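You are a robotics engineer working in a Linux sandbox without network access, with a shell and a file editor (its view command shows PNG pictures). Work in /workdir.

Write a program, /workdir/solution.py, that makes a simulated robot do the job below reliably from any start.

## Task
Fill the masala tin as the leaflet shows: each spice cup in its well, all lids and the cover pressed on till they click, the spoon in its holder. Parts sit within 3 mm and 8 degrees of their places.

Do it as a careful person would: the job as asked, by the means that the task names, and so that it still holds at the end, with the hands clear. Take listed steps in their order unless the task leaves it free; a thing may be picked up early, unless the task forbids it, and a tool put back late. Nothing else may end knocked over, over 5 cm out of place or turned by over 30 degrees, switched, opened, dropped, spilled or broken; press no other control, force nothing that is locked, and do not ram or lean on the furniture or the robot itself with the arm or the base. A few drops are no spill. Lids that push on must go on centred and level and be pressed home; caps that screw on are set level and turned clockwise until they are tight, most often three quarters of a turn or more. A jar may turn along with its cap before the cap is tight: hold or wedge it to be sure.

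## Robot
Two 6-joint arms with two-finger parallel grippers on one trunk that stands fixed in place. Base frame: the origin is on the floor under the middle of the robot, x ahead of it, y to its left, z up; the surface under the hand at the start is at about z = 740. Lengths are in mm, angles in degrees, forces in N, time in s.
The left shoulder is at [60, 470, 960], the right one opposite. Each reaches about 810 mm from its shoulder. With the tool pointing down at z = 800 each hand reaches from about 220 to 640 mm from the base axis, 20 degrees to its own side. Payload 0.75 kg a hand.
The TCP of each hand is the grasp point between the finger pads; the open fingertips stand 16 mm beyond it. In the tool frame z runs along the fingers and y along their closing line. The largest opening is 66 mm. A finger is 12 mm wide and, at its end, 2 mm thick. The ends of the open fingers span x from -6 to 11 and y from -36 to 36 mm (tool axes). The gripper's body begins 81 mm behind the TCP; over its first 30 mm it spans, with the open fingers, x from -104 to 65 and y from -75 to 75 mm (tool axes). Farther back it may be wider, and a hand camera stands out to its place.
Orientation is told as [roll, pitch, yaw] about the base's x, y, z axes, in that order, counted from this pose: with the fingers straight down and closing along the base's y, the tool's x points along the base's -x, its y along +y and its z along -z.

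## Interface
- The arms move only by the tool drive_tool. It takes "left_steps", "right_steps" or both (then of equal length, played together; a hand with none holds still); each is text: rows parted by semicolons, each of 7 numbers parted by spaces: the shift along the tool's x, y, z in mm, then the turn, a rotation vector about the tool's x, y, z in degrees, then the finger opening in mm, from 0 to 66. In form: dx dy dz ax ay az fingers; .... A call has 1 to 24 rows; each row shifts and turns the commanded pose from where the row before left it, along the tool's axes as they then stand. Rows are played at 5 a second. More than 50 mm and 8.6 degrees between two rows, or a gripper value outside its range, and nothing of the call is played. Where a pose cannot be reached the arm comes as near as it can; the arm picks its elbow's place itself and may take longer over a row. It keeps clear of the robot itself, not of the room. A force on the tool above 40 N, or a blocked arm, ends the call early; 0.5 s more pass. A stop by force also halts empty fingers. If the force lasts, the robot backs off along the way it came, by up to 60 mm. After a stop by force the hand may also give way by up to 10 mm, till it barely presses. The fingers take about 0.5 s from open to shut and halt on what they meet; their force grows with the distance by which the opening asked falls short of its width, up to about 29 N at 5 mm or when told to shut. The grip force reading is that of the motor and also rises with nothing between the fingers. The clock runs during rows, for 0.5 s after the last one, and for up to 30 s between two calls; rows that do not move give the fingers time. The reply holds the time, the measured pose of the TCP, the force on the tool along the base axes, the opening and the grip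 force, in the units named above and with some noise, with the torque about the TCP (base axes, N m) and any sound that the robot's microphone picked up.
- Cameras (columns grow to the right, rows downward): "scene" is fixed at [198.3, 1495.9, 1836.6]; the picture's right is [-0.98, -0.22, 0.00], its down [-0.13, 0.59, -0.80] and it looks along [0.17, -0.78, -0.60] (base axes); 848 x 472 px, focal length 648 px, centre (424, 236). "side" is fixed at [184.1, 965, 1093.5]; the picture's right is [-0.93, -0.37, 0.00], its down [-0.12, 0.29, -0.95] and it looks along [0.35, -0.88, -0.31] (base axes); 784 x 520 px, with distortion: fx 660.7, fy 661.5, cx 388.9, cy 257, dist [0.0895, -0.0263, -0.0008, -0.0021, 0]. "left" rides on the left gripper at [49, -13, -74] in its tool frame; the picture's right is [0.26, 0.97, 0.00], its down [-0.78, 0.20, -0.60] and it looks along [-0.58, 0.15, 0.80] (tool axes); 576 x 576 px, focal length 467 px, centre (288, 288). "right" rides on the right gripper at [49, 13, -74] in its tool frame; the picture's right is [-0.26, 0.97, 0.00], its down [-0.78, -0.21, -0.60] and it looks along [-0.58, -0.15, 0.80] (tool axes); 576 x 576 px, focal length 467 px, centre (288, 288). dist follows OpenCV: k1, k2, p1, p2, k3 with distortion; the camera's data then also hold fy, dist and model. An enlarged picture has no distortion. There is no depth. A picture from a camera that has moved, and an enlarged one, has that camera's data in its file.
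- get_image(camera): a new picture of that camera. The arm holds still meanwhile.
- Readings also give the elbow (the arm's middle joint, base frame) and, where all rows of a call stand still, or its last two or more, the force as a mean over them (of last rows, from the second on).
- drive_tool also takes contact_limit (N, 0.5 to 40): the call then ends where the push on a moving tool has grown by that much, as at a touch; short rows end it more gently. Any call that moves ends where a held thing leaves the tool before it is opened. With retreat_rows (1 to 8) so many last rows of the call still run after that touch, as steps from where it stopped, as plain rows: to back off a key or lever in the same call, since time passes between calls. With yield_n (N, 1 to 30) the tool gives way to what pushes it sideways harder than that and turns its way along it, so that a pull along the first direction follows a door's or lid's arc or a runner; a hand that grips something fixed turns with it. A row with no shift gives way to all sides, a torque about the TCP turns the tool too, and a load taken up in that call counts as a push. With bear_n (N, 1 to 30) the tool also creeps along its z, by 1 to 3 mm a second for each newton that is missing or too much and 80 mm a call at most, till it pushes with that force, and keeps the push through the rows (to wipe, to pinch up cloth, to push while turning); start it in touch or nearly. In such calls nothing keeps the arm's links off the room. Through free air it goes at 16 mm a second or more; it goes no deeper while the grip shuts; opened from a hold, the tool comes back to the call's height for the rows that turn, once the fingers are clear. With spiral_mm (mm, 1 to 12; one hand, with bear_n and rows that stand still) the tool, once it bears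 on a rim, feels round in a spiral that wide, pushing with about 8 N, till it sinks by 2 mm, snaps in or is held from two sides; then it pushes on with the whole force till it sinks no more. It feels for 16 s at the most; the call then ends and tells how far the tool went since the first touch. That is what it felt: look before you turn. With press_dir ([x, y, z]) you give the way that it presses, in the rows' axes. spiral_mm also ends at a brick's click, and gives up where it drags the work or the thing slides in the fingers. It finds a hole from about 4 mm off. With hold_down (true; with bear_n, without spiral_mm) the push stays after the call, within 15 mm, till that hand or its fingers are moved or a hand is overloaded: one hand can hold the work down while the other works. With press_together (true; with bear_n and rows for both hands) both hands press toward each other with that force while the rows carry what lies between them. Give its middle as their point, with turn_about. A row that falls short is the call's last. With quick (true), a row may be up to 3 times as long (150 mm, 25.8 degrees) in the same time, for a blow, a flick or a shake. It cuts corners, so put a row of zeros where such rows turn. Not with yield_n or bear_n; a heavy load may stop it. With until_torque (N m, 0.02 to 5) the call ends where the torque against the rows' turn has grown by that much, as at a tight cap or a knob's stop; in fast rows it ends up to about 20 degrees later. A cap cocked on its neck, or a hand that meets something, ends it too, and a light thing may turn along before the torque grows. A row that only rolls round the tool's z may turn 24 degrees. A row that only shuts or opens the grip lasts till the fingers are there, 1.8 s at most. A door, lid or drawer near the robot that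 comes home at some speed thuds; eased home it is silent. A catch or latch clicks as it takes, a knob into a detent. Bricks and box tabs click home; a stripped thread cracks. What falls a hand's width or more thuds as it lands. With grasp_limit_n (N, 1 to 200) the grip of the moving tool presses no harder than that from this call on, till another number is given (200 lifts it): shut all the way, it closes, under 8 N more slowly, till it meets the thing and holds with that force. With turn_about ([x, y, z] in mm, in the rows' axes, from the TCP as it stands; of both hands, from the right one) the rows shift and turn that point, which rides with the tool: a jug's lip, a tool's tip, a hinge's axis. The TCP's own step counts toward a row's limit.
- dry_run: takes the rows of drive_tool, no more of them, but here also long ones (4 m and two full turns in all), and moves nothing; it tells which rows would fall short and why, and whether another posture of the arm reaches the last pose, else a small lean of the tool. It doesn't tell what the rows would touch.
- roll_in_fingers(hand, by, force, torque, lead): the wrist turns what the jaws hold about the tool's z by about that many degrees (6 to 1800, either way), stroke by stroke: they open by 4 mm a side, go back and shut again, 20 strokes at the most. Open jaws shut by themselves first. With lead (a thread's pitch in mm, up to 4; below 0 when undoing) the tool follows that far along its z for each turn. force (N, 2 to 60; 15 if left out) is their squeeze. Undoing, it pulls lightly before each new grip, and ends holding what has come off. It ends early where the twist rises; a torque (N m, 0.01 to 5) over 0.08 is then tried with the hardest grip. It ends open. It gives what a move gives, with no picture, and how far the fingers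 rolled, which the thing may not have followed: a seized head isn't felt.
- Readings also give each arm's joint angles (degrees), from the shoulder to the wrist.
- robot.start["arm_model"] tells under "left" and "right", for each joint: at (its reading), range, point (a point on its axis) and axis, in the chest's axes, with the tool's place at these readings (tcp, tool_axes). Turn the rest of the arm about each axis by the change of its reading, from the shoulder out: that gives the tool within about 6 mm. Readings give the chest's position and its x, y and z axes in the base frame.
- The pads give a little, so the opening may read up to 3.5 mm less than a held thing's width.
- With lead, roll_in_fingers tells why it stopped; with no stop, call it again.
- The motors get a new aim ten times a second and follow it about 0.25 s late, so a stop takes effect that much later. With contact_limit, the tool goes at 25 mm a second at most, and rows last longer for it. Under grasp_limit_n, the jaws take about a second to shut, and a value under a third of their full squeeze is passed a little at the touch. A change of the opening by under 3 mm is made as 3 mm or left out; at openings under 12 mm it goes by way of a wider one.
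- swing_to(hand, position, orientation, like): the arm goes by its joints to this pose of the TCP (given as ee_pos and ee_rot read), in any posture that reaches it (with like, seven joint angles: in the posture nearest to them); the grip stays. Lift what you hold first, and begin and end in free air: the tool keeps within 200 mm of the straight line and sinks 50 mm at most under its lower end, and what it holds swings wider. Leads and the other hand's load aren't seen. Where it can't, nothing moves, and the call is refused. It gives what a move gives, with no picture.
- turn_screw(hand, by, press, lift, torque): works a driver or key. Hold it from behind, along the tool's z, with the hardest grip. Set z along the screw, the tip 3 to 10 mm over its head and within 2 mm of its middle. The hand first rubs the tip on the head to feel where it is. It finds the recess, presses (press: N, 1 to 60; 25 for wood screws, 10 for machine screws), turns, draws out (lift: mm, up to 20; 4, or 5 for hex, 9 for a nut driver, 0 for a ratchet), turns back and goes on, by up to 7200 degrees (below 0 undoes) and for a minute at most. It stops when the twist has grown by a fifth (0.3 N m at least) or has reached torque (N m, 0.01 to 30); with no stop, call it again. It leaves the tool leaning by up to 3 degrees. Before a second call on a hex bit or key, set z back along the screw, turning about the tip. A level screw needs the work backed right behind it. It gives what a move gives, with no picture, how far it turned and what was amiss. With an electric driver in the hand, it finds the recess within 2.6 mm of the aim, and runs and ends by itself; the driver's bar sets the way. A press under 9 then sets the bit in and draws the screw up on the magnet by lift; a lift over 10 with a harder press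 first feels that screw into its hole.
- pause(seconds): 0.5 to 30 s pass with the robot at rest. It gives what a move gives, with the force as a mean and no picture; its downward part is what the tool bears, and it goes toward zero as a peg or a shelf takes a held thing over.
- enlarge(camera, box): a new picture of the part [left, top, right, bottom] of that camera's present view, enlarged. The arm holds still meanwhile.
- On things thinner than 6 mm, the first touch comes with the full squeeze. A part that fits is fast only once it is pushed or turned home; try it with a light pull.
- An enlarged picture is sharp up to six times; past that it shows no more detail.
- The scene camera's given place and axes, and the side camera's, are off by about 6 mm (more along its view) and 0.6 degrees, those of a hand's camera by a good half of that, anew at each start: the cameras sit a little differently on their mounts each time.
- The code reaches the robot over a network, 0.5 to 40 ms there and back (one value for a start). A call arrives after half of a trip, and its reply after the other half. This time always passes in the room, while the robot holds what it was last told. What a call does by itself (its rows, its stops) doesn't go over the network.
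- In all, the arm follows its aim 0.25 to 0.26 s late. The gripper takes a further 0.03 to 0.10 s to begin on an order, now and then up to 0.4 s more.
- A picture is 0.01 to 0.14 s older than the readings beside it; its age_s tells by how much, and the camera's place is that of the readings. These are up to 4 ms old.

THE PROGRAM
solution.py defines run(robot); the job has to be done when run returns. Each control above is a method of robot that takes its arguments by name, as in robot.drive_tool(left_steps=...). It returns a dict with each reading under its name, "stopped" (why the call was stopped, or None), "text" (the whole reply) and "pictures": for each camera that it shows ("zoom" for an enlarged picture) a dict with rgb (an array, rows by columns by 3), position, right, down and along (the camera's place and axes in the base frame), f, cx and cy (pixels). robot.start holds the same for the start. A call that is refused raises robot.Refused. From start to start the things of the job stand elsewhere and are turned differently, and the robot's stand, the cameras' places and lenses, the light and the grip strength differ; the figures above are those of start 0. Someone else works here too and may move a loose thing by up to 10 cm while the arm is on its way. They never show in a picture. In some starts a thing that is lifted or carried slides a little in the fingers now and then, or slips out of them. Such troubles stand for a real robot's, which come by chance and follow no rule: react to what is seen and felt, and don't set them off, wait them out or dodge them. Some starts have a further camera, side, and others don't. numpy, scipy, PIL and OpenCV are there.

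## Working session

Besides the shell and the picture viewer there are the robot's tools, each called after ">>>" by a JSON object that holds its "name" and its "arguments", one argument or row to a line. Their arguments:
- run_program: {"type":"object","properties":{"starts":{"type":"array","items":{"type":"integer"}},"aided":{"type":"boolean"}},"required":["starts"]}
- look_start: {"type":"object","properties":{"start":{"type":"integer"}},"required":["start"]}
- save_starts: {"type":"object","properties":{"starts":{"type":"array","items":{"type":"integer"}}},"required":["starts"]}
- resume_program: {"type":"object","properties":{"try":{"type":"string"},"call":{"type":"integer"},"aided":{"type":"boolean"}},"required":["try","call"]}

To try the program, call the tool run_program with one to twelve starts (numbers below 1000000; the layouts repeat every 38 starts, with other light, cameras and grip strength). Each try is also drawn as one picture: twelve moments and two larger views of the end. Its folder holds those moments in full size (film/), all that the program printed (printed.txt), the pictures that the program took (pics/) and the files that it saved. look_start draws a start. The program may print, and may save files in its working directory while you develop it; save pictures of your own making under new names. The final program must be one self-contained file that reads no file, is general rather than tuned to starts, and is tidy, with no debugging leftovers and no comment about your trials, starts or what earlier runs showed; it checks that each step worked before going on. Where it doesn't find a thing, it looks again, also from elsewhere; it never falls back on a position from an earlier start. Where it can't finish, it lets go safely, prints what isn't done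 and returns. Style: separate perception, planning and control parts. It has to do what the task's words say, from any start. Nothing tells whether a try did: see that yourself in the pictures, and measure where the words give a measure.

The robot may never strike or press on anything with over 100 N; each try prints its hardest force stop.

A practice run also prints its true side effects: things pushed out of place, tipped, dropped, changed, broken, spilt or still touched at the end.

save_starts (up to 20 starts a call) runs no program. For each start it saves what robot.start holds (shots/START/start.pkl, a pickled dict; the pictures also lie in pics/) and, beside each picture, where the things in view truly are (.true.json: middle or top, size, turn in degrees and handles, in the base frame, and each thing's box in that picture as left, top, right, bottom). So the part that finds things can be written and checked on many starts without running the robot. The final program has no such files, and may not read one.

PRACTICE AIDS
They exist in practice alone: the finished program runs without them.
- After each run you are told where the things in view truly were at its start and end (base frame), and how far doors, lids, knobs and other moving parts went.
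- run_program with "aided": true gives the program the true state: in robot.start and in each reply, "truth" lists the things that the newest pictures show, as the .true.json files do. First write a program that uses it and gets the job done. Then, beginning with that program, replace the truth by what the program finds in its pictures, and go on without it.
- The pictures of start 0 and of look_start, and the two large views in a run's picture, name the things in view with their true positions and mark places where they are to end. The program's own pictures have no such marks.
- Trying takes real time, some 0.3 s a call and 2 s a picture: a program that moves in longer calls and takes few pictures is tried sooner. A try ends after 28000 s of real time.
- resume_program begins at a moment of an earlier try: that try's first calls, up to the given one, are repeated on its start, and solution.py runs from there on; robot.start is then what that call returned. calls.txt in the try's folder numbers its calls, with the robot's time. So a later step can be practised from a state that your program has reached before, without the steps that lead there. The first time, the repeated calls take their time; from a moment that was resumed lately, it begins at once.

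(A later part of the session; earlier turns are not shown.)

```bash
cd /workdir && cat src/26_scene.py && cat src/10_geometry.py
```

```text
# ---- The scene

class Scene:
    """Where the things are, what is bare table, and what else stands up from it."""

    def __init__(self):
        self.tin, self.cover, self.spoon = Tin(), Cover(), Spoon()
        self.cups = {well: Cup(spice) for spice, well in LEAFLET}
        self.lids = [Lid() for _ in LEAFLET]
        self.groups = [list(self.cups.values()), self.lids, [self.cover], [self.spoon]]
        self.tin_known = False  # with its turn: the wells look the same every sixth of a turn, so it takes the holder
        self.edge = np.inf  # x of the table's near edge
        self.room = np.zeros(GRID.shape[:2])
        self.easel = np.empty((0, 5))

    def known(self, but=()):
        things = itertools.chain([self.tin], *self.groups)
        return [thing for thing in things if thing.pose is not None and thing not in but]

    def under(self, seat):
        return [cup for cup in self.cups.values() if cup.pose is not None and apart(cup.pose, seat) < 10]

    def find(self, things, views):
        """Looks all over some views for things of one kind. Tells whether all were found."""
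        found, fallen = [], things[0].state == FALLEN
        sightings = [(view, seen) for view in views for seen in things[0].sightings(view, fallen)]
        for thing in things:
            taken = [other for other in self.known(but=things) + found if type(other) is type(thing)]
            if thing.name == 'rock salt cup' and not fallen:  # from one side an empty steel well looks just like it
                taken.append(self.tin)
            options = {}
            for view, seen in sightings:
                unlikeness = thing.unlikeness(view, seen.pose)
                if unlikeness >= 1:
                    continue
                if fallen:
                    if self.may_lie(thing, seen.pose, taken):
                        support = borne_out(thing.outline, views, seen.pose)
                        if support > 0.5:
                            options[seen] = support - 0.1 * unlikeness - apart(seen.pose, thing.pose) / 4000
                elif all(apart(seen.pose, other.pose) > other.radius + 8 for other in taken):
                    options[seen] = seen.score - 0.2 * unlikeness - gap(view.pose, seen.pose)[0] / 2500
            self.options = options  # DEV
            if options:
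                thing.move(max(options, key=options.get).pose)
                found.append(thing)
            note('  find', thing.name, len(options), options and at(thing.pose).round())  # DEV
        return len(found) == len(things)

    def may_lie(self, thing, pose, alike):
        """Tells whether a thing can have come to rest so: apart from its like and the easel, and not in mid-air."""
        middle = at(pose, thing.middle)
        if any(norm(middle - at(other.pose, other.middle)) < 14 for other in alike):
            return False
        if any(apart(pose, other.pose) < other.radius + 45 for other in self.known(but=[thing])):
            return True
        on_easel = np.any(norm(self.easel[:, :2] - middle[:2], axis=1) < self.easel[:, 3])
        return at(pose, thing.body)[:, 2].min() < TABLE + 22 and not on_easel

    @staticmethod
    def locate(thing, view):
        """Brings a thing's pose up to date if a view shows it about where it was. Tells whether it does."""
        seen = thing.sight(view, at(thing.pose))
        note('  locate', thing.name, seen and (round(seen.support, 2), at(seen.pose), round(tilt(seen.pose), 1)))  # DEV
        if not seen or thing.unlikeness(view, seen.pose) >= 1:
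            return False
        expected = gap(seen.pose, thing.pose)[0] < 4 and angle_between(seen.pose[:3, 2], thing.pose[:3, 2]) < 4
        if expected or seen.support > thing.least_support + 0.08:
            thing.pose = seen.pose
            return True
        return False

    def track_tin(self, view, spread=(3, 3, 2, 0.5, 0.5, 1.5)):
        """Brings the tin's pose up to date from a view, and gives the sighting; None if the view doesn't show it."""
        tin = self.tin
        seen = fit(tin.outline, [view], level(tin.pose), spread)
        note('  tin', round(seen.support, 2), round(seen.share, 2), at(seen.pose), round(heading(seen.pose[:3, 0]), 1), round(tilt(seen.pose), 1))  # DEV
        if not seen.good(0.36 if apart(seen.pose, tin.pose) < 2.5 else 0.45, 0.05):
            sightings = [tin.sight(view, spot) for spot in [at(tin.pose), *tin.spots(view)]]
            seen = max(filter(None, sightings), key=lambda sighting: sighting.score, default=None)
            note('  tin again', seen and (round(seen.support, 2), round(seen.share, 2), at(seen.pose), round(heading(seen.pose[:3, 0]), 1)))  # DEV
            if not seen:
                self.tin_known = False
                return None
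        distance, angle = gap(seen.pose, tin.pose)
        self.tin_known &= distance < 25 and angle < 12
        tin.move(seen.pose)
        for pose in () if self.tin_known else seen.pose @ spun(range(0, 360, 60)):
            if len(tin.holder_outline(at(inverse(pose) @ view.pose))) > 35:
                if fit(tin.holder_outline, [view], pose, (1, 1, 0.3, 0, 0, 0), 12).good(0.45, 0.8):
                    tin.move(pose)
                    self.tin_known = True
                    note('  holder', heading(pose[:3, 0]))  # DEV
        return seen

    def hulls(self, views):
        """Bodies that enclose the things of the job, and the tin also where it stood in some earlier views."""
        tins = [self.tin.pose] + [seen.pose for view in views for seen in self.tin.sightings(view, False)]
        places = [(thing, thing.pose) for thing in self.known(but=[self.tin])] + [(self.tin, pose) for pose in tins]
        holders = [pose @ turned for pose in tins for turned in spun(range(0, 360, 60))]
        hulls = [at(pose, lathe((thing.radius + 5, -thing.below), (thing.radius + 5, thing.above)))
                 for thing, pose in places]
        return hulls + [at(pose, Tin.holder + lathe((14, 0), (14, -36))) for pose in holders]

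    def map_table(self, views):
        """Tells bare wood from the mats, the floor and the leaflet on its easel."""
        in_view, seen, wood, paper = np.zeros((4, *GRID.shape[:2]))
        hulls = self.hulls(views)
        for view in map(copy.copy, views):
            in_view += view.from_above(TABLE)[1]
            for hull in hulls:
                view.hide(hull)
            colours, shown = view.from_above(TABLE)
            red, green, blue = np.moveaxis(np.log((colours + 3) / (WOOD + 3)), -1, 0)
            warmth, light = red - blue, (red + green + blue) / 3
            seen += shown
            wood += shown & (warmth > -0.2) & (warmth < 0.4) & (light > -0.9)
            paper += shown & (warmth < -0.3) & (red - green > -0.4) & (light > 0)
        blocked = cv2.morphologyEx(np.uint8((in_view == 0) | (wood < 0.5 * seen)), cv2.MORPH_OPEN, np.ones((4, 4)))
        edge = np.argmax(blocked[:, np.abs(GRID[0, :, 1]) < 550].mean(1) < 0.25)
        self.edge = GRID[edge, 0, 0]
        blocked[:edge + 8] = 0
        self.room = cv2.distanceTransform(np.pad(1 - blocked[1:-1, 1:-1], 1), cv2.DIST_L2, 0) * CELL
        leaflet = np.uint8((paper > 0.5 * seen) & (wood == 0) & (GRID[..., 0] > self.tin.pose[0, 3]))
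        leaflet = cv2.morphologyEx(leaflet, cv2.MORPH_CLOSE, np.ones((25, 25)))
        leaflet = cv2.morphologyEx(leaflet, cv2.MORPH_OPEN, np.ones((9, 75)))
        heights = np.minimum(1.3 * CELL * np.cumsum(np.maximum.accumulate(leaflet, 0), 0), 240)[::12, ::12]
        self.easel = np.array([(x, y, -np.inf, 17, TABLE + height) for (x, y, _), height
                               in zip(GRID[::12, ::12][heights > 0], heights[heights > 0])]).reshape(-1, 5)

    def room_at(self, points, but=()):
        """How far places on the table are from the mats and from all else on it."""
        cells = np.clip(np.rint((points - GRID[0, 0])[..., :2] / CELL).astype(int), 0, np.subtract(self.room.shape, 1))
        rooms = [norm((points - at(thing.pose))[..., :2], axis=-1) - thing.radius - 8 for thing in self.known(but)]
        return np.min([self.room[cells[..., 0], cells[..., 1]], *rooms], 0)

    def columns(self, but=()):
        """All that stands on the table as upright tubes: x, y, inner and outer radius, top."""
        rows = [(*at(self.tin.pose, Tin.holder)[:2], -np.inf, 8, TABLE + 36)]
        for thing in self.known(but):
            for inner, outer, height in thing.tubes:
                x, y, top = at(thing.pose, UP * height)
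                rows.append((x, y, inner or -np.inf, outer, top + outer * np.sin(np.radians(tilt(thing.pose)))))
        return np.vstack([rows, self.easel])


def pose_in_hand(thing, view, held):
    """How a thing lies between the fingers now, given how it lay before; None if it isn't there."""
    view = view.from_tool()
    spreads = np.array([(0.3, 0.2, 0.3, 0.5, 1, 0), (3, 0.7, 3, 1.5, 6, 0), (1, 0.4, 1, 1, 3, 0)])
    if abs(held[1, 0]) > 0.7:  # the fingers close along the thing's x
        spreads = spreads[:, [1, 0, 2, 4, 3, 5]]
    same = fit(thing.outline, [view], held, spreads[0], 12)
    slid = fit(thing.outline, [view], held, spreads[1], 300)
    slid = fit(thing.outline, [view], slid.pose, spreads[2], 30)
    note('  in hand', round(same.support, 2), round(slid.support, 2), round(slid.share, 2), at(held), at(slid.pose), turn_vector((inverse(held) @ slid.pose)[:3, :3]))  # DEV
    if thing.state in (ARRIVED, LOWERED) and same.support > max(slid.support - 0.1, 0.4):
        return held
    return slid.pose if slid.support > 0.4 else None


"""Fills the masala tin: spice cups, their lids, the cover and the spoon.

Parts: geometry, perception, planning, control and the job itself.
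Lengths are in mm, angles in degrees; poses are 4 x 4 matrices in the base frame.
"""
import collections
import copy
import functools
import itertools
import re
from typing import NamedTuple

import cv2
import numpy as np
from scipy.optimize import least_squares, linear_sum_assignment
from scipy.spatial.transform import Rotation

# The leaflet's order. Well 0 is the middle one; 1 to 6 follow anticlockwise from the spoon holder.
LEAFLET = [('cardamom', 0), ('rock salt', 3), ('chilli', 2), ('turmeric', 1),
           ('cumin', 6), ('rose petal', 5), ('mustard', 4)]

# =============================================================================
# Geometry
# =============================================================================

TABLE = 740.0
UP = np.array([0.0, 0.0, 1.0])
FINGERS_DOWN = np.diag([-1.0, 1.0, -1.0])
norm = np.linalg.norm


def unit(v):
    return v / np.maximum(norm(v, axis=-1, keepdims=True), 1e-9)


def turn(vector):
    """Rotation matrix of a rotation vector."""
    return cv2.Rodrigues(np.radians(np.asarray(vector, float)))[0]


def turn_vector(matrix):
    return Rotation.from_matrix(matrix).as_rotvec(degrees=True)


def about_x(angle):
    return turn([angle, 0, 0])


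def about_y(angle):
    return turn([0, angle, 0])


def about_z(angle):
    return turn([0, 0, angle])


def heading(v):
    return np.degrees(np.arctan2(v[1], v[0]))


def towards(angle):
    a = np.radians(angle)
    return np.stack([np.cos(a), np.sin(a), np.zeros_like(a)], -1)


def angle_between(a, b):
    return np.degrees(np.arccos(np.clip(unit(a) @ unit(b), -1, 1)))


def swing(a, b):
    """The shortest rotation that takes direction a to direction b."""
    return turn(unit(np.cross(a, b)) * angle_between(a, b))


def frame(position=(0, 0, 0), axes=None):
    pose = np.eye(4)
    pose[:3, 3] = position
    if axes is not None:
        pose[:3, :3] = axes
    return pose


def inverse(pose):
    return frame(-pose[:3, :3].T @ pose[:3, 3], pose[:3, :3].T)


def at(pose, points=(0, 0, 0)):
    """Points given in a pose's own axes, told in the axes that the pose is given in."""
    return np.asarray(points, float) @ pose[:3, :3].T + pose[:3, 3]


def shifted(pose, shift):
    return frame(shift) @ pose


def nudged(pose, step):
    """The pose after a shift and a turn, both in its own axes."""
    return pose @ frame(step[:3], turn(step[3:]))


def blend(a, b, t):
    return frame(at(a) + t * (at(b) - at(a)), a[:3, :3] @ turn(t * turn_vector(a[:3, :3].T @ b[:3, :3])))


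def gap(a, b):
    """Distance and angle between two poses."""
    cosine = (np.sum(a[:3, :3] * b[:3, :3]) - 1) / 2
    return norm(at(a) - at(b)), np.degrees(np.arccos(np.clip(cosine, -1, 1)))


def apart(a, b):
    """Level distance between two poses."""
    return norm(a[:2, 3] - b[:2, 3])


def tilt(pose):
    return angle_between(pose[:3, 2], UP)


def level(pose):
    """The pose set flat on the table."""
    return frame([*pose[:2, 3], TABLE], about_z(heading(pose[:3, 0])))


def spun(angles):
    """Poses that are only turned about z."""
    return np.array([frame(axes=about_z(angle)) for angle in angles])


class ArmModel:
    """Kinematics of one arm, with a correction from the motors' readings to the true pose.

    The correction holds a shift and a turn of the shoulder, an offset for each
    joint, and a shift and a turn of the camera on its mount.
    """

    ELBOW = np.array([59.55, 0.0, 300.0])
    FOREARM = 300.0
    HAND = 199.8
    LOWEST = np.array([-175.0, -104.0, 2.0, -175.0, -105.0, -175.0])
    HIGHEST = np.array([175.0, 70.0, 178.0, 175.0, 126.0, 175.0])

    def __init__(self, side, camera=np.eye(4), correction=np.zeros(18)):
        self.side = side
        self.sign = -1 if side == 'left' else 1
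        self.camera, self.camera_gains = camera, np.ones(3, np.float32)
        self.correct(correction)

    def correct(self, correction):
        self.correction = correction
        self.shoulder = nudged(frame([60.0, -470.0 * self.sign, 960.0]), correction[:6])
        self.offsets = correction[6:12]
        self.mount = shifted(self.camera, correction[12:15]) @ frame(axes=turn(correction[15:]))

    def tool(self, joints):
        q = joints + self.offsets
        upper = about_z(self.sign * q[0]) @ about_y(q[1])
        fore = upper @ about_y(q[2])
        hand = fore @ about_z(self.sign * q[3]) @ about_y(q[4]) @ about_z(self.sign * q[5])
        return self.shoulder @ frame(upper @ self.ELBOW + fore[:, 2] * self.FOREARM + hand[:, 2] * self.HAND, hand)

    def joints(self, tool):
        """Joint readings, elbow up, for one tool pose or a stack of them; NaN beyond reach."""
        local = inverse(self.shoulder) @ tool
        x, y, z = np.moveaxis(local[..., :3, 3] - self.HAND * local[..., :3, 2], -1, 0)
        out, a, b = np.hypot(x, y), norm(self.ELBOW), self.FOREARM
        span, crank = np.hypot(out, z), np.arctan2(self.ELBOW[0], self.ELBOW[2])
        waist = np.arctan2(y, x)
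        with np.errstate(invalid='ignore'):
            upper = np.arctan2(out, z) - np.arccos((a * a + span ** 2 - b * b) / (2 * a * span)) - crank
            elbow = np.arccos((span ** 2 - a * a - b * b) / (2 * a * b)) + crank
        rows = np.moveaxis(local[..., :3, :3], (-2, -1), (0, 1))
        ahead = np.cos(waist) * rows[0] + np.sin(waist) * rows[1]
        across = np.cos(waist) * rows[1] - np.sin(waist) * rows[0]
        under = np.cos(upper + elbow) * ahead - np.sin(upper + elbow) * rows[2]
        along = np.sin(upper + elbow) * ahead + np.cos(upper + elbow) * rows[2]
        angles = [self.sign * waist, upper, elbow, self.sign * np.arctan2(across[2], under[2]),
                  np.arccos(np.clip(along[2], -1, 1)), self.sign * np.arctan2(along[1], -along[0])]
        return np.degrees(np.stack(angles, -1)) - self.offsets

    def jacobian(self, joints, point):
        """Shift of a point of the tool and turn of the tool, for a degree of each joint."""
        tool, moved = self.tool(joints), np.array([self.tool(joints + step) for step in np.eye(6) / 10])
        return 10 * np.c_[(moved - tool)[:, :3] @ [*point, 1], turn_vector(moved[:, :3, :3] @ tool[:3, :3].T)].T

    def raised(self, tool, height):
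        """A tool pose raised by a height, or as far as the arm reaches."""
        tools = [shifted(tool, UP * lift) for lift in np.linspace(height, 0, 11)]
        return next((higher for higher in tools if self.joints(higher)[2] > 17), tool)

    def distance(self, point):
        return norm((point - at(self.shoulder))[..., :2], axis=-1)
```

```bash
cd /workdir && sed -n '/^def drag_poses/,$p' src/30_planning.py && sed -n '1,/def check_tin/p' src/50_job.py
```

```text
def drag_poses(arm, scene, spot):
    """Cost, start and end of a stroke in which the narrow fingers pull the tin to a spot by its inner wall."""
    tin = scene.tin
    stroke = frame(at(tin.pose), about_z(heading(spot - at(tin.pose))))
    hands = [(np.hypot(lean / 15, roll / 20), about_z(side) @ about_x(roll) @ about_y(lean) @ FINGERS_DOWN)
             for lean in range(-35, 36, 5) for roll in range(-32, 33, 8) for side in (0, 180)]
    starts = np.array([stroke @ frame([72, 0, Tin.above], axes) @ frame(UP * 16 - FINGERTIPS) for _, axes in hands])
    ends = shifted(starts, spot - at(tin.pose) + 14 * stroke[:3, 0])
    costs = [cost for cost, _ in hands] + awkwardness(arm, scene.columns(), starts, 14) + strain(arm.model, ends)
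    i = np.argmin(costs)
    return costs[i], starts[i], ends[i]


def laying_pose(arm, scene):
    """The tool pose that sets an arm's load on the bare table, as upright as can be or, the spoon, as flat."""
    thing = arm.load
    hands = np.array([frame(axes=about_z(angle) @ about_y(lean) @ FINGERS_DOWN)
                      for angle in range(0, 360, 20) for lean in range(-52, 53, 4)])
    bodies = spheres_at(hands @ arm.held, thing.body)
    hands[:, :3, 3] = -np.c_[bodies[..., :2].mean(1), bodies[..., 2].min(1) - 2]
    tilts = np.abs([tilt(pose) - 90 * isinstance(thing, Spoon) for pose in hands @ arm.held])
    spots = GRID[::16, ::16].reshape(-1, 3) + UP * TABLE
    room = np.minimum(scene.room_at(spots, but=[thing]), spots[:, 0] - scene.edge) - thing.radius
    costs = np.abs(arm.model.distance(spots) - 400) / 200 + np.maximum(60 - room, 0) / 40
    options = [(np.inf, None)]
    for i in [i for i in np.argsort(costs) if room[i] > 18][:50]:
        tools = shifted(hands, spots[i])
        totals = costs[i] + tilts / 10 + awkwardness(arm, scene.columns(but=[thing]), tools, 66)
        options.append((totals.min(), tools[totals.argmin()]))
    return min(options, key=lambda option: option[0])[1]


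# =============================================================================
# The job
# =============================================================================

SURVEY = np.array([(17, -14, 104, 0, 105, 0), (10, 15, 72, 0, 99, 0), (32, 15, 72, 0, 99, 0),
                   (55, 15, 72, 0, 99, 0), (55, -14, 104, 0, 105, 0)], float)
WIDER_SURVEY = np.array([(-8, -14, 104, 0, 105, 0), (-12, 20, 64, 0, 92, 0), (4, 20, 64, 0, 88, 0),
                         (22, 20, 64, 0, 88, 0), (44, 5, 82, 0, 100, 0), (36, -20, 108, 0, 112, 0)], float)
REST = SURVEY[0]


class Job:
    def __init__(self, robot):
        self.arms = [Arm(robot, 'left'), Arm(robot, 'right')]
        self.models = [arm.model for arm in self.arms]
        self.scene = Scene()
        self.tin = self.scene.tin
        self.calibration = Calibration(self.models)
        self.at_work = self.arms[0]
        self.stand = 0  # counts the places where the tin has stood
        self.plan = None  # of the latest grip
        self.pressed, self.missed = set(), set()

    # ---- Moving

    def travel(self, arm, joints, opening=None):
        """Takes an arm through the free air; the other one makes room first."""
        if arm is not self.at_work:
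            self.travel(self.at_work, waiting_place(self.at_work) if self.at_work.load else REST)
            self.at_work = arm
        if not np.isfinite(joints).all():
            raise Setback('a pose is beyond reach')
        arm.follow(route(arm.model, self.scene, arm.joints, joints, self.spheres(arm), bool(arm.load)), opening)

    @staticmethod
    def spheres(arm):
        load = at(arm.held, arm.load.body[::4]) if arm.load else np.empty((0, 3))
        return np.vstack([hand_spheres(66), np.c_[load, np.zeros(len(load))]])

    def over(self, arm, tool):
        return arm.model.raised(tool, lift_needed(self.scene, tool, self.spheres(arm)))

    def travel_over(self, arm, tool, opening=None):
        self.travel(arm, arm.model.joints(self.over(arm, tool)), opening)

    def nearest_arm(self, point):
        return min(self.arms, key=lambda arm: arm.model.distance(point))

    def loaded_arm(self):
        return next((arm for arm in self.arms if arm.load), None)

    # ---- Looking

    def look_at(self, arm, point, distances, **wishes):
        tool = viewpoint(arm, self.scene, point, distances, **wishes)
        if tool is None:
            raise Setback('there is no place to look from')
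        self.travel_over(arm, tool, 66)
        return arm.look()

    @staticmethod
    def look_past_load(arm, view):
        for part in arm.load.opaque if arm.load else ():
            view.hide(at(view.tool @ arm.held, part))
        return view

    def sweep(self, arm, postures):
        views = []
        for joints in postures:
            self.travel(arm, joints, 66)
            views.append(arm.look())
        return views

    def look_round(self, things, views):
        """Looks for things of one kind in some views, adding new ones of the whole table while they aren't found."""
        sweeps = itertools.product((WIDER_SURVEY, SURVEY) if len(views) > 4 else (SURVEY, WIDER_SURVEY), self.arms)
        while not self.scene.find(things, views):
            postures, arm = next(sweeps, (None, None))
            if arm is None:
                return False
            if not arm.load:
                views += self.sweep(arm, postures)
        return True

    def search(self, things, views):
        if not self.look_round(things, views):
            raise Setback('the %s was not found' % things[0].name)

    def inspect(self, arm, thing, like=None):
        """Takes a close look at a thing, and gives the view; if the thing isn't there, looks round for it."""
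        seated, views = thing.state == SEATED, []
        again = thing.close if seated else (330, 380)
        edge_on = thing.pose[:3, 1] * (seated and isinstance(thing, Spoon))  # that shows best how it is turned
        for distances, wishes in ((thing.close, {'like': like, 'edge_on': edge_on}),
                                  (again, {'roll': 0}), (again, {'roll': 100})):
            view = self.look_at(arm, at(thing.pose, UP * thing.above / 2), distances, slant=thing.slant, **wishes)
            if thing in self.tin.contents:
                self.check_tin(view)
            if self.scene.locate(thing, view) or (not seated and self.scene.find([thing], [view])):
                return view
            views.append(view)
        self.tin.contents.pop(thing, None)
        if thing.state != WAITING or not self.look_round([thing], views):
            thing.state = FALLEN
        raise Setback('the %s is not where it was' % thing.name)

    def seek(self, thing):
        """Finds a thing that may have fallen, looking from new sides until the plainest sighting stays the same."""
        spot = at(level(thing.pose), UP * 20)
        arm = self.nearest_arm(spot)
        views = [self.look_at(arm, spot, (330, 380), slant=25, roll=roll) for roll in (-100, 100)]
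        views += self.sweep(arm, SURVEY)
        self.search([thing], views)
        for rolls in ((-70, 70), (0, 140), (-140, -35), (35, 105)):
            before = at(thing.pose, [thing.middle, thing.middle + UP * 30])
            arm = self.nearest_arm(before[0])
            views += [self.look_at(arm, before[0], thing.close, slant=28, roll=roll) for roll in rolls]
            self.search([thing], views)
            if norm(at(thing.pose, [thing.middle, thing.middle + UP * 30]) - before) < 15:
                return next((view for view in views[:-3:-1] if self.scene.locate(thing, view)), views[-1])
        raise Setback('the %s was not made out' % thing.name)

    def check_tin(self, view):
```

```bash
cd /workdir && sed -n '/^class Spoon/,$p' src/22_shapes.py && cat dev/feas.py && cat dev/spoonlog.py && cat dev/per.py
```

```text
class Spoon(Thing):
    """Origin in the middle of the bowl, which is wide along x and hollow towards -y."""
    name, radius, below, above = 'spoon', 11.0, 63.3, 14.0
    tint = Cover.tint
    attitudes, spread = [about_z(angle) for angle in range(0, 360, 45)], (4, 4, 3, 1.5, 1.5, 14)
    slant = 45
    tubes = [(0, 11, 14)]
    handle = lathe((3.4, -63.3), (3.5, -22.3), (2, -13.3))
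    bowl = np.vstack([ring(size, depth)[:, [0, 2, 1]] * [10.3, 1, 14]
                      for size, depth in ((1, -1.2), (0.75, 1.4), (0.4, 3))])
    stand = lathe((9, -63.3), (9, -45.3))
    body = np.vstack([handle, bowl])
    opaque = [handle, bowl]

    @property
    def least_support(self):
        return 0.48 if self.state == SEATED else 0.53

    def outline(self, eye):
        if self.state == LOWERED:  # the cover may hide the rest
            return self.down_to(-36, eye)
        if self.state not in (WAITING, SEATED):
            return self.down_to(-np.inf, eye)
        outline = self.down_to(-41 if self.state == WAITING else -33, eye)
        outline[::2, 6] = BRASS
        stand = [clear_of(silhouette(self.stand, eye, 24, DARK), eye, self.handle)] if self.state == WAITING else []
        return np.vstack([outline, *stand])

    def outline_under_hand(self, eye):
        """Without the stand, in which the spoon may lean."""
        return self.down_to({WAITING: -41, SEATED: -33}.get(self.state, -np.inf), eye)

    def down_to(self, height, eye):
        handle, end = silhouette(self.handle, eye, 48, ANY), circle(3.3, -self.below, 40)
        lower = np.vstack([handle[handle[:, 2] < -17], end[end[:, :2] @ unit(eye[:2]) > 1.5]])
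        return np.vstack([clear_of(lower[lower[:, 2] > height], eye, self.bowl), silhouette(self.bowl, eye, 40, ANY)])

    def spots(self, view):
        return [spot + UP * 53 for spot in dark_spots(view, TABLE + 18, 12)]


class Tin(Thing):
    """Origin in the middle of its underside; x points to the spoon holder."""
    name, radius, below, above = 'tin', 98.0, 0.0, 64.0
    spread = (6, 6, 8, 2, 2, 5)
    least_support = 0.47
    tubes = [(96.7, 98, 64)]
    wells = np.vstack([np.zeros(3), 61.5 * towards(np.arange(30, 360, 60))])
    holder = np.array([116.0, 0.0, 36.0])
    seat_heights = {Cup: 40.0, Lid: 43.0, Cover: 66.5, Spoon: 71.8}

    def __init__(self):
        super().__init__()
        self.contents = {}  # things in their seats, with their poses in the tin's axes

    @property
    def attitudes(self):
        yaw = 0 if self.pose is None else heading(self.pose[:3, 0])
        return [about_z(yaw + angle) for angle in range(-20, 31, 10)]

    def move(self, pose):
        self.pose = pose
        for thing, inside in self.contents.items():
            thing.pose = pose @ inside

    def seat(self, thing, well=0):
        """Where a thing belongs, in the tin's axes. A lid goes where its cup has come to stand."""
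        place = self.holder if isinstance(thing, Spoon) else self.wells[well]
        if isinstance(thing, Lid):
            place = min(self.rims(), key=lambda rim: norm(rim - place))
        return frame([*place[:2], self.seat_heights[type(thing)]])

    def rims(self):
        return [at(inside) for thing, inside in self.contents.items() if isinstance(thing, Cup)]

    def outline(self, eye):
        rims = self.rims()
        empty = [well for well in self.wells if all(norm((rim - well)[:2]) > 10 for rim in rims)]
        inside = np.vstack([circle(*size, 20, ANY, well) for well in empty for size in ((28.4, 13.2), (28.8, 15.4))]
                           + [circle(radius, 0, 28, ANY, rim) for rim in rims for radius in (27, 25.8)])
        for rim in rims:
            inside = not_behind(inside, eye, rim, 27.5, 39)
        covered = any(isinstance(thing, Cover) for thing in self.contents)
        inner, outer, top = (84.25, 102, self.seat_heights[Cover]) if covered else (96.7, 98, 64)
        return np.vstack([circle(outer, top, 90), circle(inner, top, 90), self.holder_outline(eye),
                          inside[norm(sight_at(inside, eye, top), axis=1) < inner - 2]])

    def spots(self, view):
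        return [middle - UP * self.above for middle in circles_in(view, self.radius, TABLE + self.above, 2)]

    def holder_outline(self, eye):
        rings = (8.2, -1, 24, BRASS), (6, 0.5, 20, ANY), (4.3, -2.9, 16, DARK)
        return not_behind(np.vstack([circle(*size, self.holder) for size in rings]), eye, UP, 102, 66)


def finger_outline(width):
    """The edges of both open fingers, in the tool's axes."""
    corners = np.array([[-22.5, 5.7, -40], [-2.2, 0, 17], [7.5, 0.1, 17], [7.7, 2, 17], [13.4, 16, -13]])
    rows = []
    for a, b, count in ((1, 0, 16), (2, 1, 6), (3, 4, 12)):
        for t in np.linspace(0.12, 0.88, count):
            way = corners[b] - corners[a]
            rows.append(np.r_[corners[a] + t * way + [0, width / 2, 0], unit(way), DARK])
    return np.vstack([rows, np.array(rows) * [1, -1, 1, -1, 1, -1, 1]])


from per import *
import per,sys,types
from multiprocessing import Pool
per.note=lambda *a:None
R=pickle.load(open('scenes.pkl','rb'))
REST=np.array([17,-14,104,0,105,0.])
def one(a):
    k,dx,dy=a; run,sc=R[k]; sc=copy.deepcopy(sc)
    d=np.r_[np.rint(([581+dx,230+dy]-at(sc.spoon.pose)[:2])/50)*50,0]
    for t in sc.known(): t.pose=shifted(t.pose,d)
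    sc.edge+=d[0]; sc.easel[:,:2]+=d[:2]
    sc.room=cv2.warpAffine(sc.room,np.float32([[1,0,d[1]/2],[0,1,d[0]/2]]),sc.room.shape[::-1],borderMode=cv2.BORDER_REPLICATE)
    arms=[types.SimpleNamespace(model=ArmModel(s),joints=REST,side=s) for s in ('left','right')]; models=[a.model for a in arms]; tin=sc.tin; out=[]; t0=at(tin.pose)[:2].round()
    def drag():
        spot=better_place_for_tin(models,sc)
        if spot is None: return
        c=min(drag_poses(a,sc,spot)[0] for a in arms)
        if c>3: out.append('drag %.1f'%c)
        if np.isfinite(c): tin.move(shifted(tin.pose,spot-at(tin.pose)))
    def inst(t,w=0):
        seat=tin.seat(t,w); p=min((plan_grip(a,sc,t,tin.pose@seat) for a in arms),key=lambda p:p.cost)
        pl=min(Grips(t,h).placing(a,sc,tin.pose@seat)[0].min() for a in arms for h in HOLDS[type(t)][:2 if isinstance(t,Spoon) else 1])
        if not p.direct or p.cost>6: out.append('%s %.1f%s/%.1f'%(t.name[:5],p.cost,'' if p.direct else '*',pl))
        tin.contents[t]=seat; t.pose=tin.pose@seat
    for w,c in sc.cups.items(): drag(); inst(c,w)
    drag(); lids=share_out(arms,sc,sc.lids,[tin.pose@tin.seat(Lid(),w) for w in range(7)])
    for w in sc.cups: inst(lids[w],w)
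    inst(sc.cover); inst(sc.spoon)
    if out: print(k,run[4:],(dx,dy),'own' if not d.any() else '',t0,at(tin.pose)[:2].round(),out,flush=True)
if __name__=='__main__':
    rng=np.random.default_rng(1)
    stands=[(0,0),(0,-50),(0,-100),(0,-150),(0,50),(50,-100),(50,-50),(100,50),(100,-50),(100,0),(50,0),(100,-100)]
    jobs=[(k,*stands[i]) for k in range(len(R)) for i in rng.permutation(len(stands))[:int(sys.argv[1])]]
    with Pool(2) as P: P.map(one,jobs,1)
    print(len(jobs))
from per import *
import sys
for d in sorted(sum((glob.glob('/workdir/runs/'+p) for p in sys.argv[1:]),[])):
    t=open(d+'/trace.txt').read()
    if '===== spoon' not in t: continue
    t=t[t.index('===== spoon'):]; V=runviews(os.path.basename(d)); print(os.path.basename(d)); tin=None
    for l in t.split('\n'):
        m=re.match(r'  view (\d+)',l)
        if m: n=int(m[1])
        if l.startswith('  locate'): loc=l[15:33]
        if l.startswith('  tin'): tn=l[6:16]
        if l.startswith(('pick','place','SETBACK')): print('   ',l[:130])
        if l.startswith('confirm'):
            T=V.rec[n]['truth'] or []; sp=find(T,'spoon'); tin=tinpose(T) if find(T,'round') else tin
            print('   ',n,l[13:],loc,tn,'TRUE',[(at(inverse(tin),s['centre']).round(1)-[116,0,47],round((s['yaw']-heading(tin[:3,0])+180)%360-180,1)) for s in sp if 'yaw' in s and tin is not None])
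from lib import *
import glob,time
for f in sorted(glob.glob('/workdir/src/[123]*.py')): exec(compile(open(f).read(),f,'exec'))
AX={'left':turn([-31.16,-23.98,72.43]),'right':turn([-25.68,-33.36,100.8])}
X76=np.array([-4.54, 1.7, 1.2, -0.06, -0.05, 0.17, -0.38, 0.35, -0.35, 1.78, -0.89, -1.71, 3.34, -2.12, -5.63, -0.13, -0.21, -0.09])
def draw(view,shape=None,pose=None,im=None,k=1,col=(0,255,0),mask=False,gain=1):
    if im is None:
        im=np.clip(255*(view.rgb/255.)**(1/gain),0,255).astype('uint8')
        if mask: im[cv2.Canny(view.open*255,50,100)>0]=(255,0,255)
        im=cv2.resize(im,None,fx=k,fy=k,interpolation=cv2.INTER_CUBIC)
    if shape is not None:
        for u in view.project(at(pose,shape(at(inverse(pose)@view.pose))[:,:3])): cv2.circle(im,tuple(int(v) for v in np.clip(((u+.5)*k-.5)*16,-9e4,9e4)),16,col,-1,cv2.LINE_AA,4)
    return im
def crop(im,view,p,half,k=1,size=300):
    u=(view.project(p)+.5)*k; h=view.focal*half/norm(p-at(view.pose))*k; s=size/2/h
    return cv2.warpAffine(im,np.array([[s,0,size/2-u[0]*s],[0,s,size/2-u[1]*s]]),(size,size),flags=cv2.INTER_LINEAR)
def label(im,t):
    cv2.putText(im,t,(3,14),0,.45,(0,0,0),3); cv2.putText(im,t,(3,14),0,.45,(255,255,0),1); return im
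def find(T,n): return [t for t in T if n in t['name']]
def tinpose(T):
    t=find(T,'round')[0]; return frame(np.array(t['centre'])-about_z(t['yaw'])@[13,0,32],about_z(t['yaw']))
def refine(items,x0,sig,reaches=(8,4,2,1.5)):
    """items: list of (view, f) with f(x)->outline in world axes (fixed count)"""
    x0=np.array(x0,float); x=x0.copy(); sig=np.array(sig,float)
    for tol in reaches:
        M=[]
        for v,f in items:
            o=f(x); u=v.project(o[:,:3]); n=unit((v.project(o[:,:3]+.01*o[:,3:6])-u)[:,::-1]*[-1,1]); r=int(tol*2)+3
            pl,st=edges_across(v,u,n,o[:,6].astype(int),r); w=st[:,r]*v.shows(u)*(np.abs(pl[:,r])<tol*1.5)*(o[:,7] if o.shape[1]>7 else 1); M.append((u+n*pl[:,r,None],n,w))
        def res(x): return np.concatenate([np.sum((v.project(f(x)[:,:3])-e)*n,1)*w for (v,f),(e,n,w) in zip(items,M)]+[(x-x0)/sig*.3])
        r=least_squares(res,x,loss='cauchy',f_scale=tol/2.5,max_nfev=12,diff_step=None); x=r.x
    w=np.concatenate([m[2] for m in M]); print('  matched %.2f rms %.2f'%((w>0).mean(),np.sqrt(np.sum(r.fun[:len(w)]**2)/np.sum(w**2))))
    return x
def world(o,pose): return np.c_[at(pose,o[:,:3]),o[:,3:6]@pose[:3,:3].T,o[:,6:]]
def eye_in(v,pose): return at(inverse(pose)@v.pose)
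def note(*a): print(*a)
def runviews(run,final=True):
    d=glob.glob('/workdir/runs/'+run)[0]; f=open(d+'/views.pkl','rb'); R=[]
    while True:
        try: R.append(pickle.load(f))
        except Exception: break
    for r in R:
        if r['axes'].shape==(3,3): r['axes']=frame([48.6,12.9*(1 if r['side']=='right' else -1),-74.1],r['axes'])
    P=[p for p in sorted(glob.glob(d+'/pics/*.png'),key=lambda p:int(os.path.basename(p).split('_')[0])) if '/000_' not in p]; last={r['side']:r['x'] for r in R}
    class Lazy:
        rec=R
        def __len__(s): return len(R)
        def __getitem__(s,i):
            r=R[i]; v=View(dict(rgb=rd(P[i]),f=466.6,cx=288,cy=288),r['q'],r['w'],ArmModel(r['side'],r['axes'],last[r['side']] if final else r['x'])); v.truth=r['truth']; v.tag=r['tag']; v.number=i; return v
    return Lazy()
RUNS=[3,4,5,8,10,11,21,24,25,28,34,36]
def alltruth(V,idx=range(10)):
    out=[]
    for i in idx:
        for t in V.rec[i]['truth']:
            if 'centre' in t and not any(o['name']==t['name'] and norm(np.subtract(o['centre'],t['centre']))<6 for o in out): out.append(t)
    return out

import re
def section(run,start,end='====='):
    t=open('/workdir/runs/%s/trace.txt'%run).read(); i=t.index(start); j=t.find(end,i+len(start)); return t[i:j if j>0 else None]
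def viewnos(text,tag=''): return [int(n) for n in re.findall(r'view (\d+) . '+tag,text)]
def vecs(line): return [np.array(x.replace(',',' ').split(),float) for x in re.findall(r'\[([-\d., e]+)\]',line)]

def surveyed(run):
    global note
    V=runviews(run); views=[V[i] for i in range(10)]; sc=Scene(); old=note; note=lambda *a:None
    for g in [[sc.tin]]+sc.groups: sc.find(g,views)
    T=alltruth(V); yaw=find(T,'round')[0]['yaw']; sc.tin.pose=frame([*at(sc.tin.pose)[:2],740],about_z(yaw))
    sc.map_table(views); note=old; return sc
def roommap(sc):
    r=sc.room_at(GRID,but=[sc.tin]); im=np.dstack([np.clip(r*2,0,255)]*3).astype('uint8'); im[sc.room==0]=(0,0,160)
    P=lambda p:(int((p[1]+800)/2),int((p[0]-150)/2))
    for t in sc.known(): cv2.circle(im,P(at(t.pose)),int(t.radius/2),(255,0,0),1)
    cv2.circle(im,P(at(sc.tin.pose,Tin.holder)),4,(255,0,0),1); cv2.line(im,P((sc.edge,-800)),P((sc.edge,800)),(0,255,0))
    return np.ascontiguousarray(im[::-1,::-1])
def allruns(pats=('012_*','01[89]_*','02*','03*')):
    out={}
    for p in pats:
        for d in sorted(glob.glob('/workdir/runs/'+p)):
            if os.path.exists(d+'/views.pkl') and os.path.exists(d+'/trace.txt') and 'sweep<survey' in open(d+'/trace.txt').read(3000): out[int(d.split('start')[1])]=os.path.basename(d)
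    return [out[k] for k in sorted(out)]
def drops(pat='021_*'):
    out=[]
    for d in sorted(glob.glob('/workdir/runs/'+pat)):
        t=open(d+'/trace.txt').read()
        for m in re.finditer(r'DROPPED ([a-z ]+) (\[.*\])',t): out.append((os.path.basename(d),m[1],vecs(m[2])[0],viewnos(t[m.end():])[:3]))
    return out
FALL=[('021_start12','turmeric',55),('021_start12','rose',67),('021_start18','cumin',58),('021_start19','cumin',56),('021_start19','rose',62),('021_start19','mustard',68),('021_start20','rock salt',35),('021_start20','cumin',48),('021_start22','cumin',57),('021_start22','cumin',63),('021_start22','mustard',69),('021_start23','mustard',71),('013_start3','chilli',45)]
```

```bash
cd /workdir && for d in runs/03[3-5]_*; do s=${d##*start}; echo -n "$d L$((s%38)) : "; grep -h "pick spoon" $d/trace.txt | sed -E 's/.*pick spoon (left|right) ([0-9.inf]+) \[.*\] lean (-?[0-9]+) \(([^)]*)\) (True|False).*/\1 c\2 lean\3 h(\4) \5;/' | tr '\n' ' '; echo; done
```

```text
runs/033_start228 L0 : left c0.44 lean-12 h(0.7, 8) True; 
runs/033_start229 L1 : left c1.67 lean-32 h(0.7, 8) True; right c0.33 lean0 h(0.7, 8) True; right c0.35 lean0 h(0.7, 8) True; 
runs/033_start230 L2 : left c0.71 lean-24 h(0.7, 8) True; 
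runs/033_start231 L3 : left c0.19 lean-4 h(0.7, 8) True; 
runs/033_start232 L4 : left c2.42 lean-40 h(0.7, 8) True; right c0.26 lean4 h(0.7, 8) True; 
runs/033_start233 L5 : left c0.42 lean-16 h(0.7, 8) True; 
runs/033_start234 L6 : left c0.38 lean-24 h(0.7, 8) True; 
runs/033_start235 L7 : left c0.2 lean-8 h(0.7, 8) True; 
runs/033_start236 L8 : left c1.91 lean32 h(0, 3) True; 
runs/033_start237 L9 : left c0.18 lean-4 h(0.7, 8) True; 
runs/033_start238 L10 : left c0.39 lean4 h(0.7, 8) True; 
runs/033_start239 L11 : left c1.32 lean-28 h(0.7, 8) True; 
runs/034_start240 L12 : left c1.69 lean-36 h(0.7, 8) True; 
runs/034_start241 L13 : left c0.65 lean-24 h(0.7, 8) True; 
runs/034_start242 L14 : left c0.33 lean-20 h(0.7, 8) True; 
runs/034_start243 L15 : left c0.42 lean-16 h(0.7, 8) True; 
runs/034_start244 L16 : left c0.66 lean-20 h(0.7, 8) True; 
runs/034_start245 L17 : left c0.78 lean-28 h(0.7, 8) True; 
runs/034_start246 L18 : left c0.79 lean-28 h(0.7, 8) True; 
runs/034_start247 L19 : left c0.18 lean-4 h(0.7, 8) True; 
runs/034_start248 L20 : left c0.78 lean-28 h(0.7, 8) True; 
runs/034_start249 L21 : left c1.83 lean-36 h(0.7, 8) True; 
runs/034_start250 L22 : left c0.38 lean0 h(0.7, 8) True; 
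runs/034_start251 L23 : left c0.17 lean-4 h(0.7, 8) True; 
runs/035_start252 L24 : left c0.76 lean-28 h(0.7, 8) True; right c0.5 lean4 h(0.7, 8) True; 
runs/035_start253 L25 : left c8.48 lean32 h(0, 3) True; left c25.77 lean112 h(0, 3) False; left c24.73 lean112 h(0, 3) False; left c8.5 lean36 h(0, 3) True; left c7.26 lean36 h(0, 3) True; 
runs/035_start254 L26 : left c0.37 lean-16 h(0.7, 8) True; 
runs/035_start255 L27 : left c0.59 lean-20 h(0.7, 8) True; 
runs/035_start256 L28 : left c1.17 lean-28 h(0.7, 8) True; 
runs/035_start257 L29 : left c0.36 lean-16 h(0.7, 8) True; 
runs/035_start258 L30 : left c0.59 lean-20 h(0.7, 8) True; 
runs/035_start259 L31 : left c0.59 lean-20 h(0.7, 8) True; 
runs/035_start260 L32 : left c1.87 lean-40 h(0.7, 8) True; 
runs/035_start261 L33 : left c0.63 lean-20 h(0.7, 8) True; 
runs/035_start262 L34 : left c0.18 lean-4 h(0.7, 8) True; 
runs/035_start263 L35 : left c0.6 lean-20 h(0.7, 8) True; 
```

```bash
cd /workdir && for d in runs/02[4-9]_* runs/03*; do s=${d##*start}; l=$(grep -h "pick spoon" $d/trace.txt 2>/dev/null| sed -E 's/.*pick spoon (left|right) ([0-9.inf]+) \[.*\] lean (-?[0-9]+) \(([^)]*)\) (True|False).*/\1 c\2 lean\3 h(\4) \5;/' | tr '\n' ' '); if echo "$l" | grep -q -e "(0, 3)" -e ";.*;"; then echo "$d L$((s%38)): $l | $(tail -1 $d/printed.txt)"; elif [ $((s%38)) = 25 ]; then echo "$d L25: $l"; fi; done; cat dev/devtools.py
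```

```text
runs/024_start26 L26: left c0.36 lean-16 h(0.7, 8) True; left c0.34 lean-12 h(0.7, 8) True; left c0.28 lean-8 h(0.7, 8) True; left c11.03 lean28 h(0, 3) True; left c25.78 lean-20 h(0, 3) True; left cinf lean-48 h(0.7, 8) True; left cinf lean-48 h(0.7, 8) True; right c8.91 lean32 h(0, 3) True;  | spoon 1 the spoon was not made out
runs/024_start32 L32: left c1.87 lean-40 h(0.7, 8) True; right c7.88 lean56 h(0, 3) True; right c6.17 lean56 h(0, 3) True; right cinf lean-48 h(0.7, 8) True; right c22.95 lean-36 h(0, 3) True; right c2.18 lean-20 h(0.7, 8) True; right c10.04 lean-8 h(0.7, 8) True; right c3.84 lean-20 h(0, 3) True;  | spoon 0 the fingers do not hold the spoon
runs/024_start37 L37: left c0.19 lean-4 h(0.7, 8) True; left c17.85 lean76 h(0, 3) False; left c19.49 lean88 h(0, 3) False; left c22.55 lean44 h(0, 3) True; left c1.47 lean-24 h(0.7, 8) True; left c1.09 lean-24 h(0.7, 8) True; left c2.79 lean-20 h(0, 3) True; left cinf lean-48 h(0.7, 8) True;  | spoon 0 there is no way to grip the spoon
runs/024_start55 L17: left c0.7 lean-28 h(0.7, 8) True; right c4.34 lean-16 h(0.7, 8) True; right cinf lean-48 h(0.7, 8) True; right cinf lean-48 h(0.7, 8) True; right cinf lean-48 h(0.7, 8) True; right cinf lean-48 h(0.7, 8) True; right cinf lean-48 h(0.7, 8) True; right cinf lean-48 h(0.7, 8) True; right cinf lean-48 h(0.7, 8) True;  | spoon 0 there is no way to grip the spoon
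runs/025_start124 L10: left c0.38 lean4 h(0.7, 8) True; left c0.35 lean0 h(0.7, 8) True; left c0.35 lean0 h(0.7, 8) True; left c0.35 lean0 h(0.7, 8) True; left c0.39 lean0 h(0.7, 8) True;  | The tin is filled and closed.
runs/029_start138 L24: left c1.01 lean-24 h(0, 3) True; right c0.38 lean4 h(0.7, 8) True;  | The tin is filled and closed.
runs/029_start139 L25: 
runs/030_start139 L25: left c8.41 lean32 h(0, 3) True; left c1.24 lean0 h(0.7, 8) True; left c0.42 lean4 h(0.7, 8) True;  | The tin is filled and closed.
runs/030_start177 L25: 
runs/031_start177 L25: 
runs/031_start198 L8: left c1.77 lean-28 h(0, 3) True; left c9.01 lean-28 h(0.7, 8) True; right c1.5 lean8 h(0.7, 8) True;  | The tin is filled and closed.
runs/032_start177 L25: left c8.4 lean32 h(0, 3) True; left c0.97 lean-4 h(0.7, 8) True;  | The tin is filled and closed.
runs/032_start194 L4: left c2.1 lean-28 h(0.7, 8) True; right c0.36 lean0 h(0.7, 8) True;  | The tin is filled and closed.
runs/032_start198 L8: left c1.4 lean-28 h(0, 3) True; left c8.12 lean-28 h(0.7, 8) True; right c0.59 lean4 h(0.7, 8) True;  | The tin is filled and closed.
runs/032_start214 L24: right c6.51 lean-52 h(0, 3) True; left c1.03 lean-24 h(0, 3) True;  | The tin is filled and closed.
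runs/033_start229 L1: left c1.67 lean-32 h(0.7, 8) True; right c0.33 lean0 h(0.7, 8) True; right c0.35 lean0 h(0.7, 8) True;  | The tin is filled and closed.
runs/033_start232 L4: left c2.42 lean-40 h(0.7, 8) True; right c0.26 lean4 h(0.7, 8) True;  | The tin is filled and closed.
runs/033_start236 L8: left c1.91 lean32 h(0, 3) True;  | The tin is filled and closed.
runs/035_start252 L24: left c0.76 lean-28 h(0.7, 8) True; right c0.5 lean4 h(0.7, 8) True;  | The tin is filled and closed.
runs/035_start253 L25: left c8.48 lean32 h(0, 3) True; left c25.77 lean112 h(0, 3) False; left c24.73 lean112 h(0, 3) False; left c8.5 lean36 h(0, 3) True; left c7.26 lean36 h(0, 3) True;  | Not done: spoon
import pickle as _pk, time as _time
_T = open('trace.txt', 'w'); _SKIP = ('left', 'right', 'chest', 'clock')
np.set_printoptions(suppress=True, linewidth=250, precision=2)
def note(*a):
    print(*a, file=_T, flush=True)
def trace(arm, aim):
    r = arm.reply; extra = [l for l in r['text'].split('\n') if not l.startswith(_SKIP)]
    note('    %.1f' % r['clock'], arm.side[0], 'tip', at(arm.tool, [0, 0, 16]).round(1), 'lead', (aim - arm.joints).round(2), 'F', arm.force.round(0), 'w', arm.width, r[arm.side + '_gripper_force'], r['stopped'] or '', extra or '')
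import sys as _sys
_V = open('views.pkl', 'wb'); _N = [0]; _TRUTH = [[]]
def log_view(view, reply):
    f = _sys._getframe(2); tag = []
    while f and f.f_code.co_name != 'run' and len(tag) < 4: tag.append(f.f_code.co_name); f = f.f_back
    view.number = _N[0]; _N[0] += 1; _TRUTH[0] = reply.get('truth') or []
    _pk.dump(dict(tag=tag, side=view.model.side, q=view.joints, w=view.width, x=view.model.correction, axes=view.model.camera, truth=reply.get('truth')), _V); _V.flush()
    note('  view', view.number, view.model.side[0], '<'.join(tag))
```

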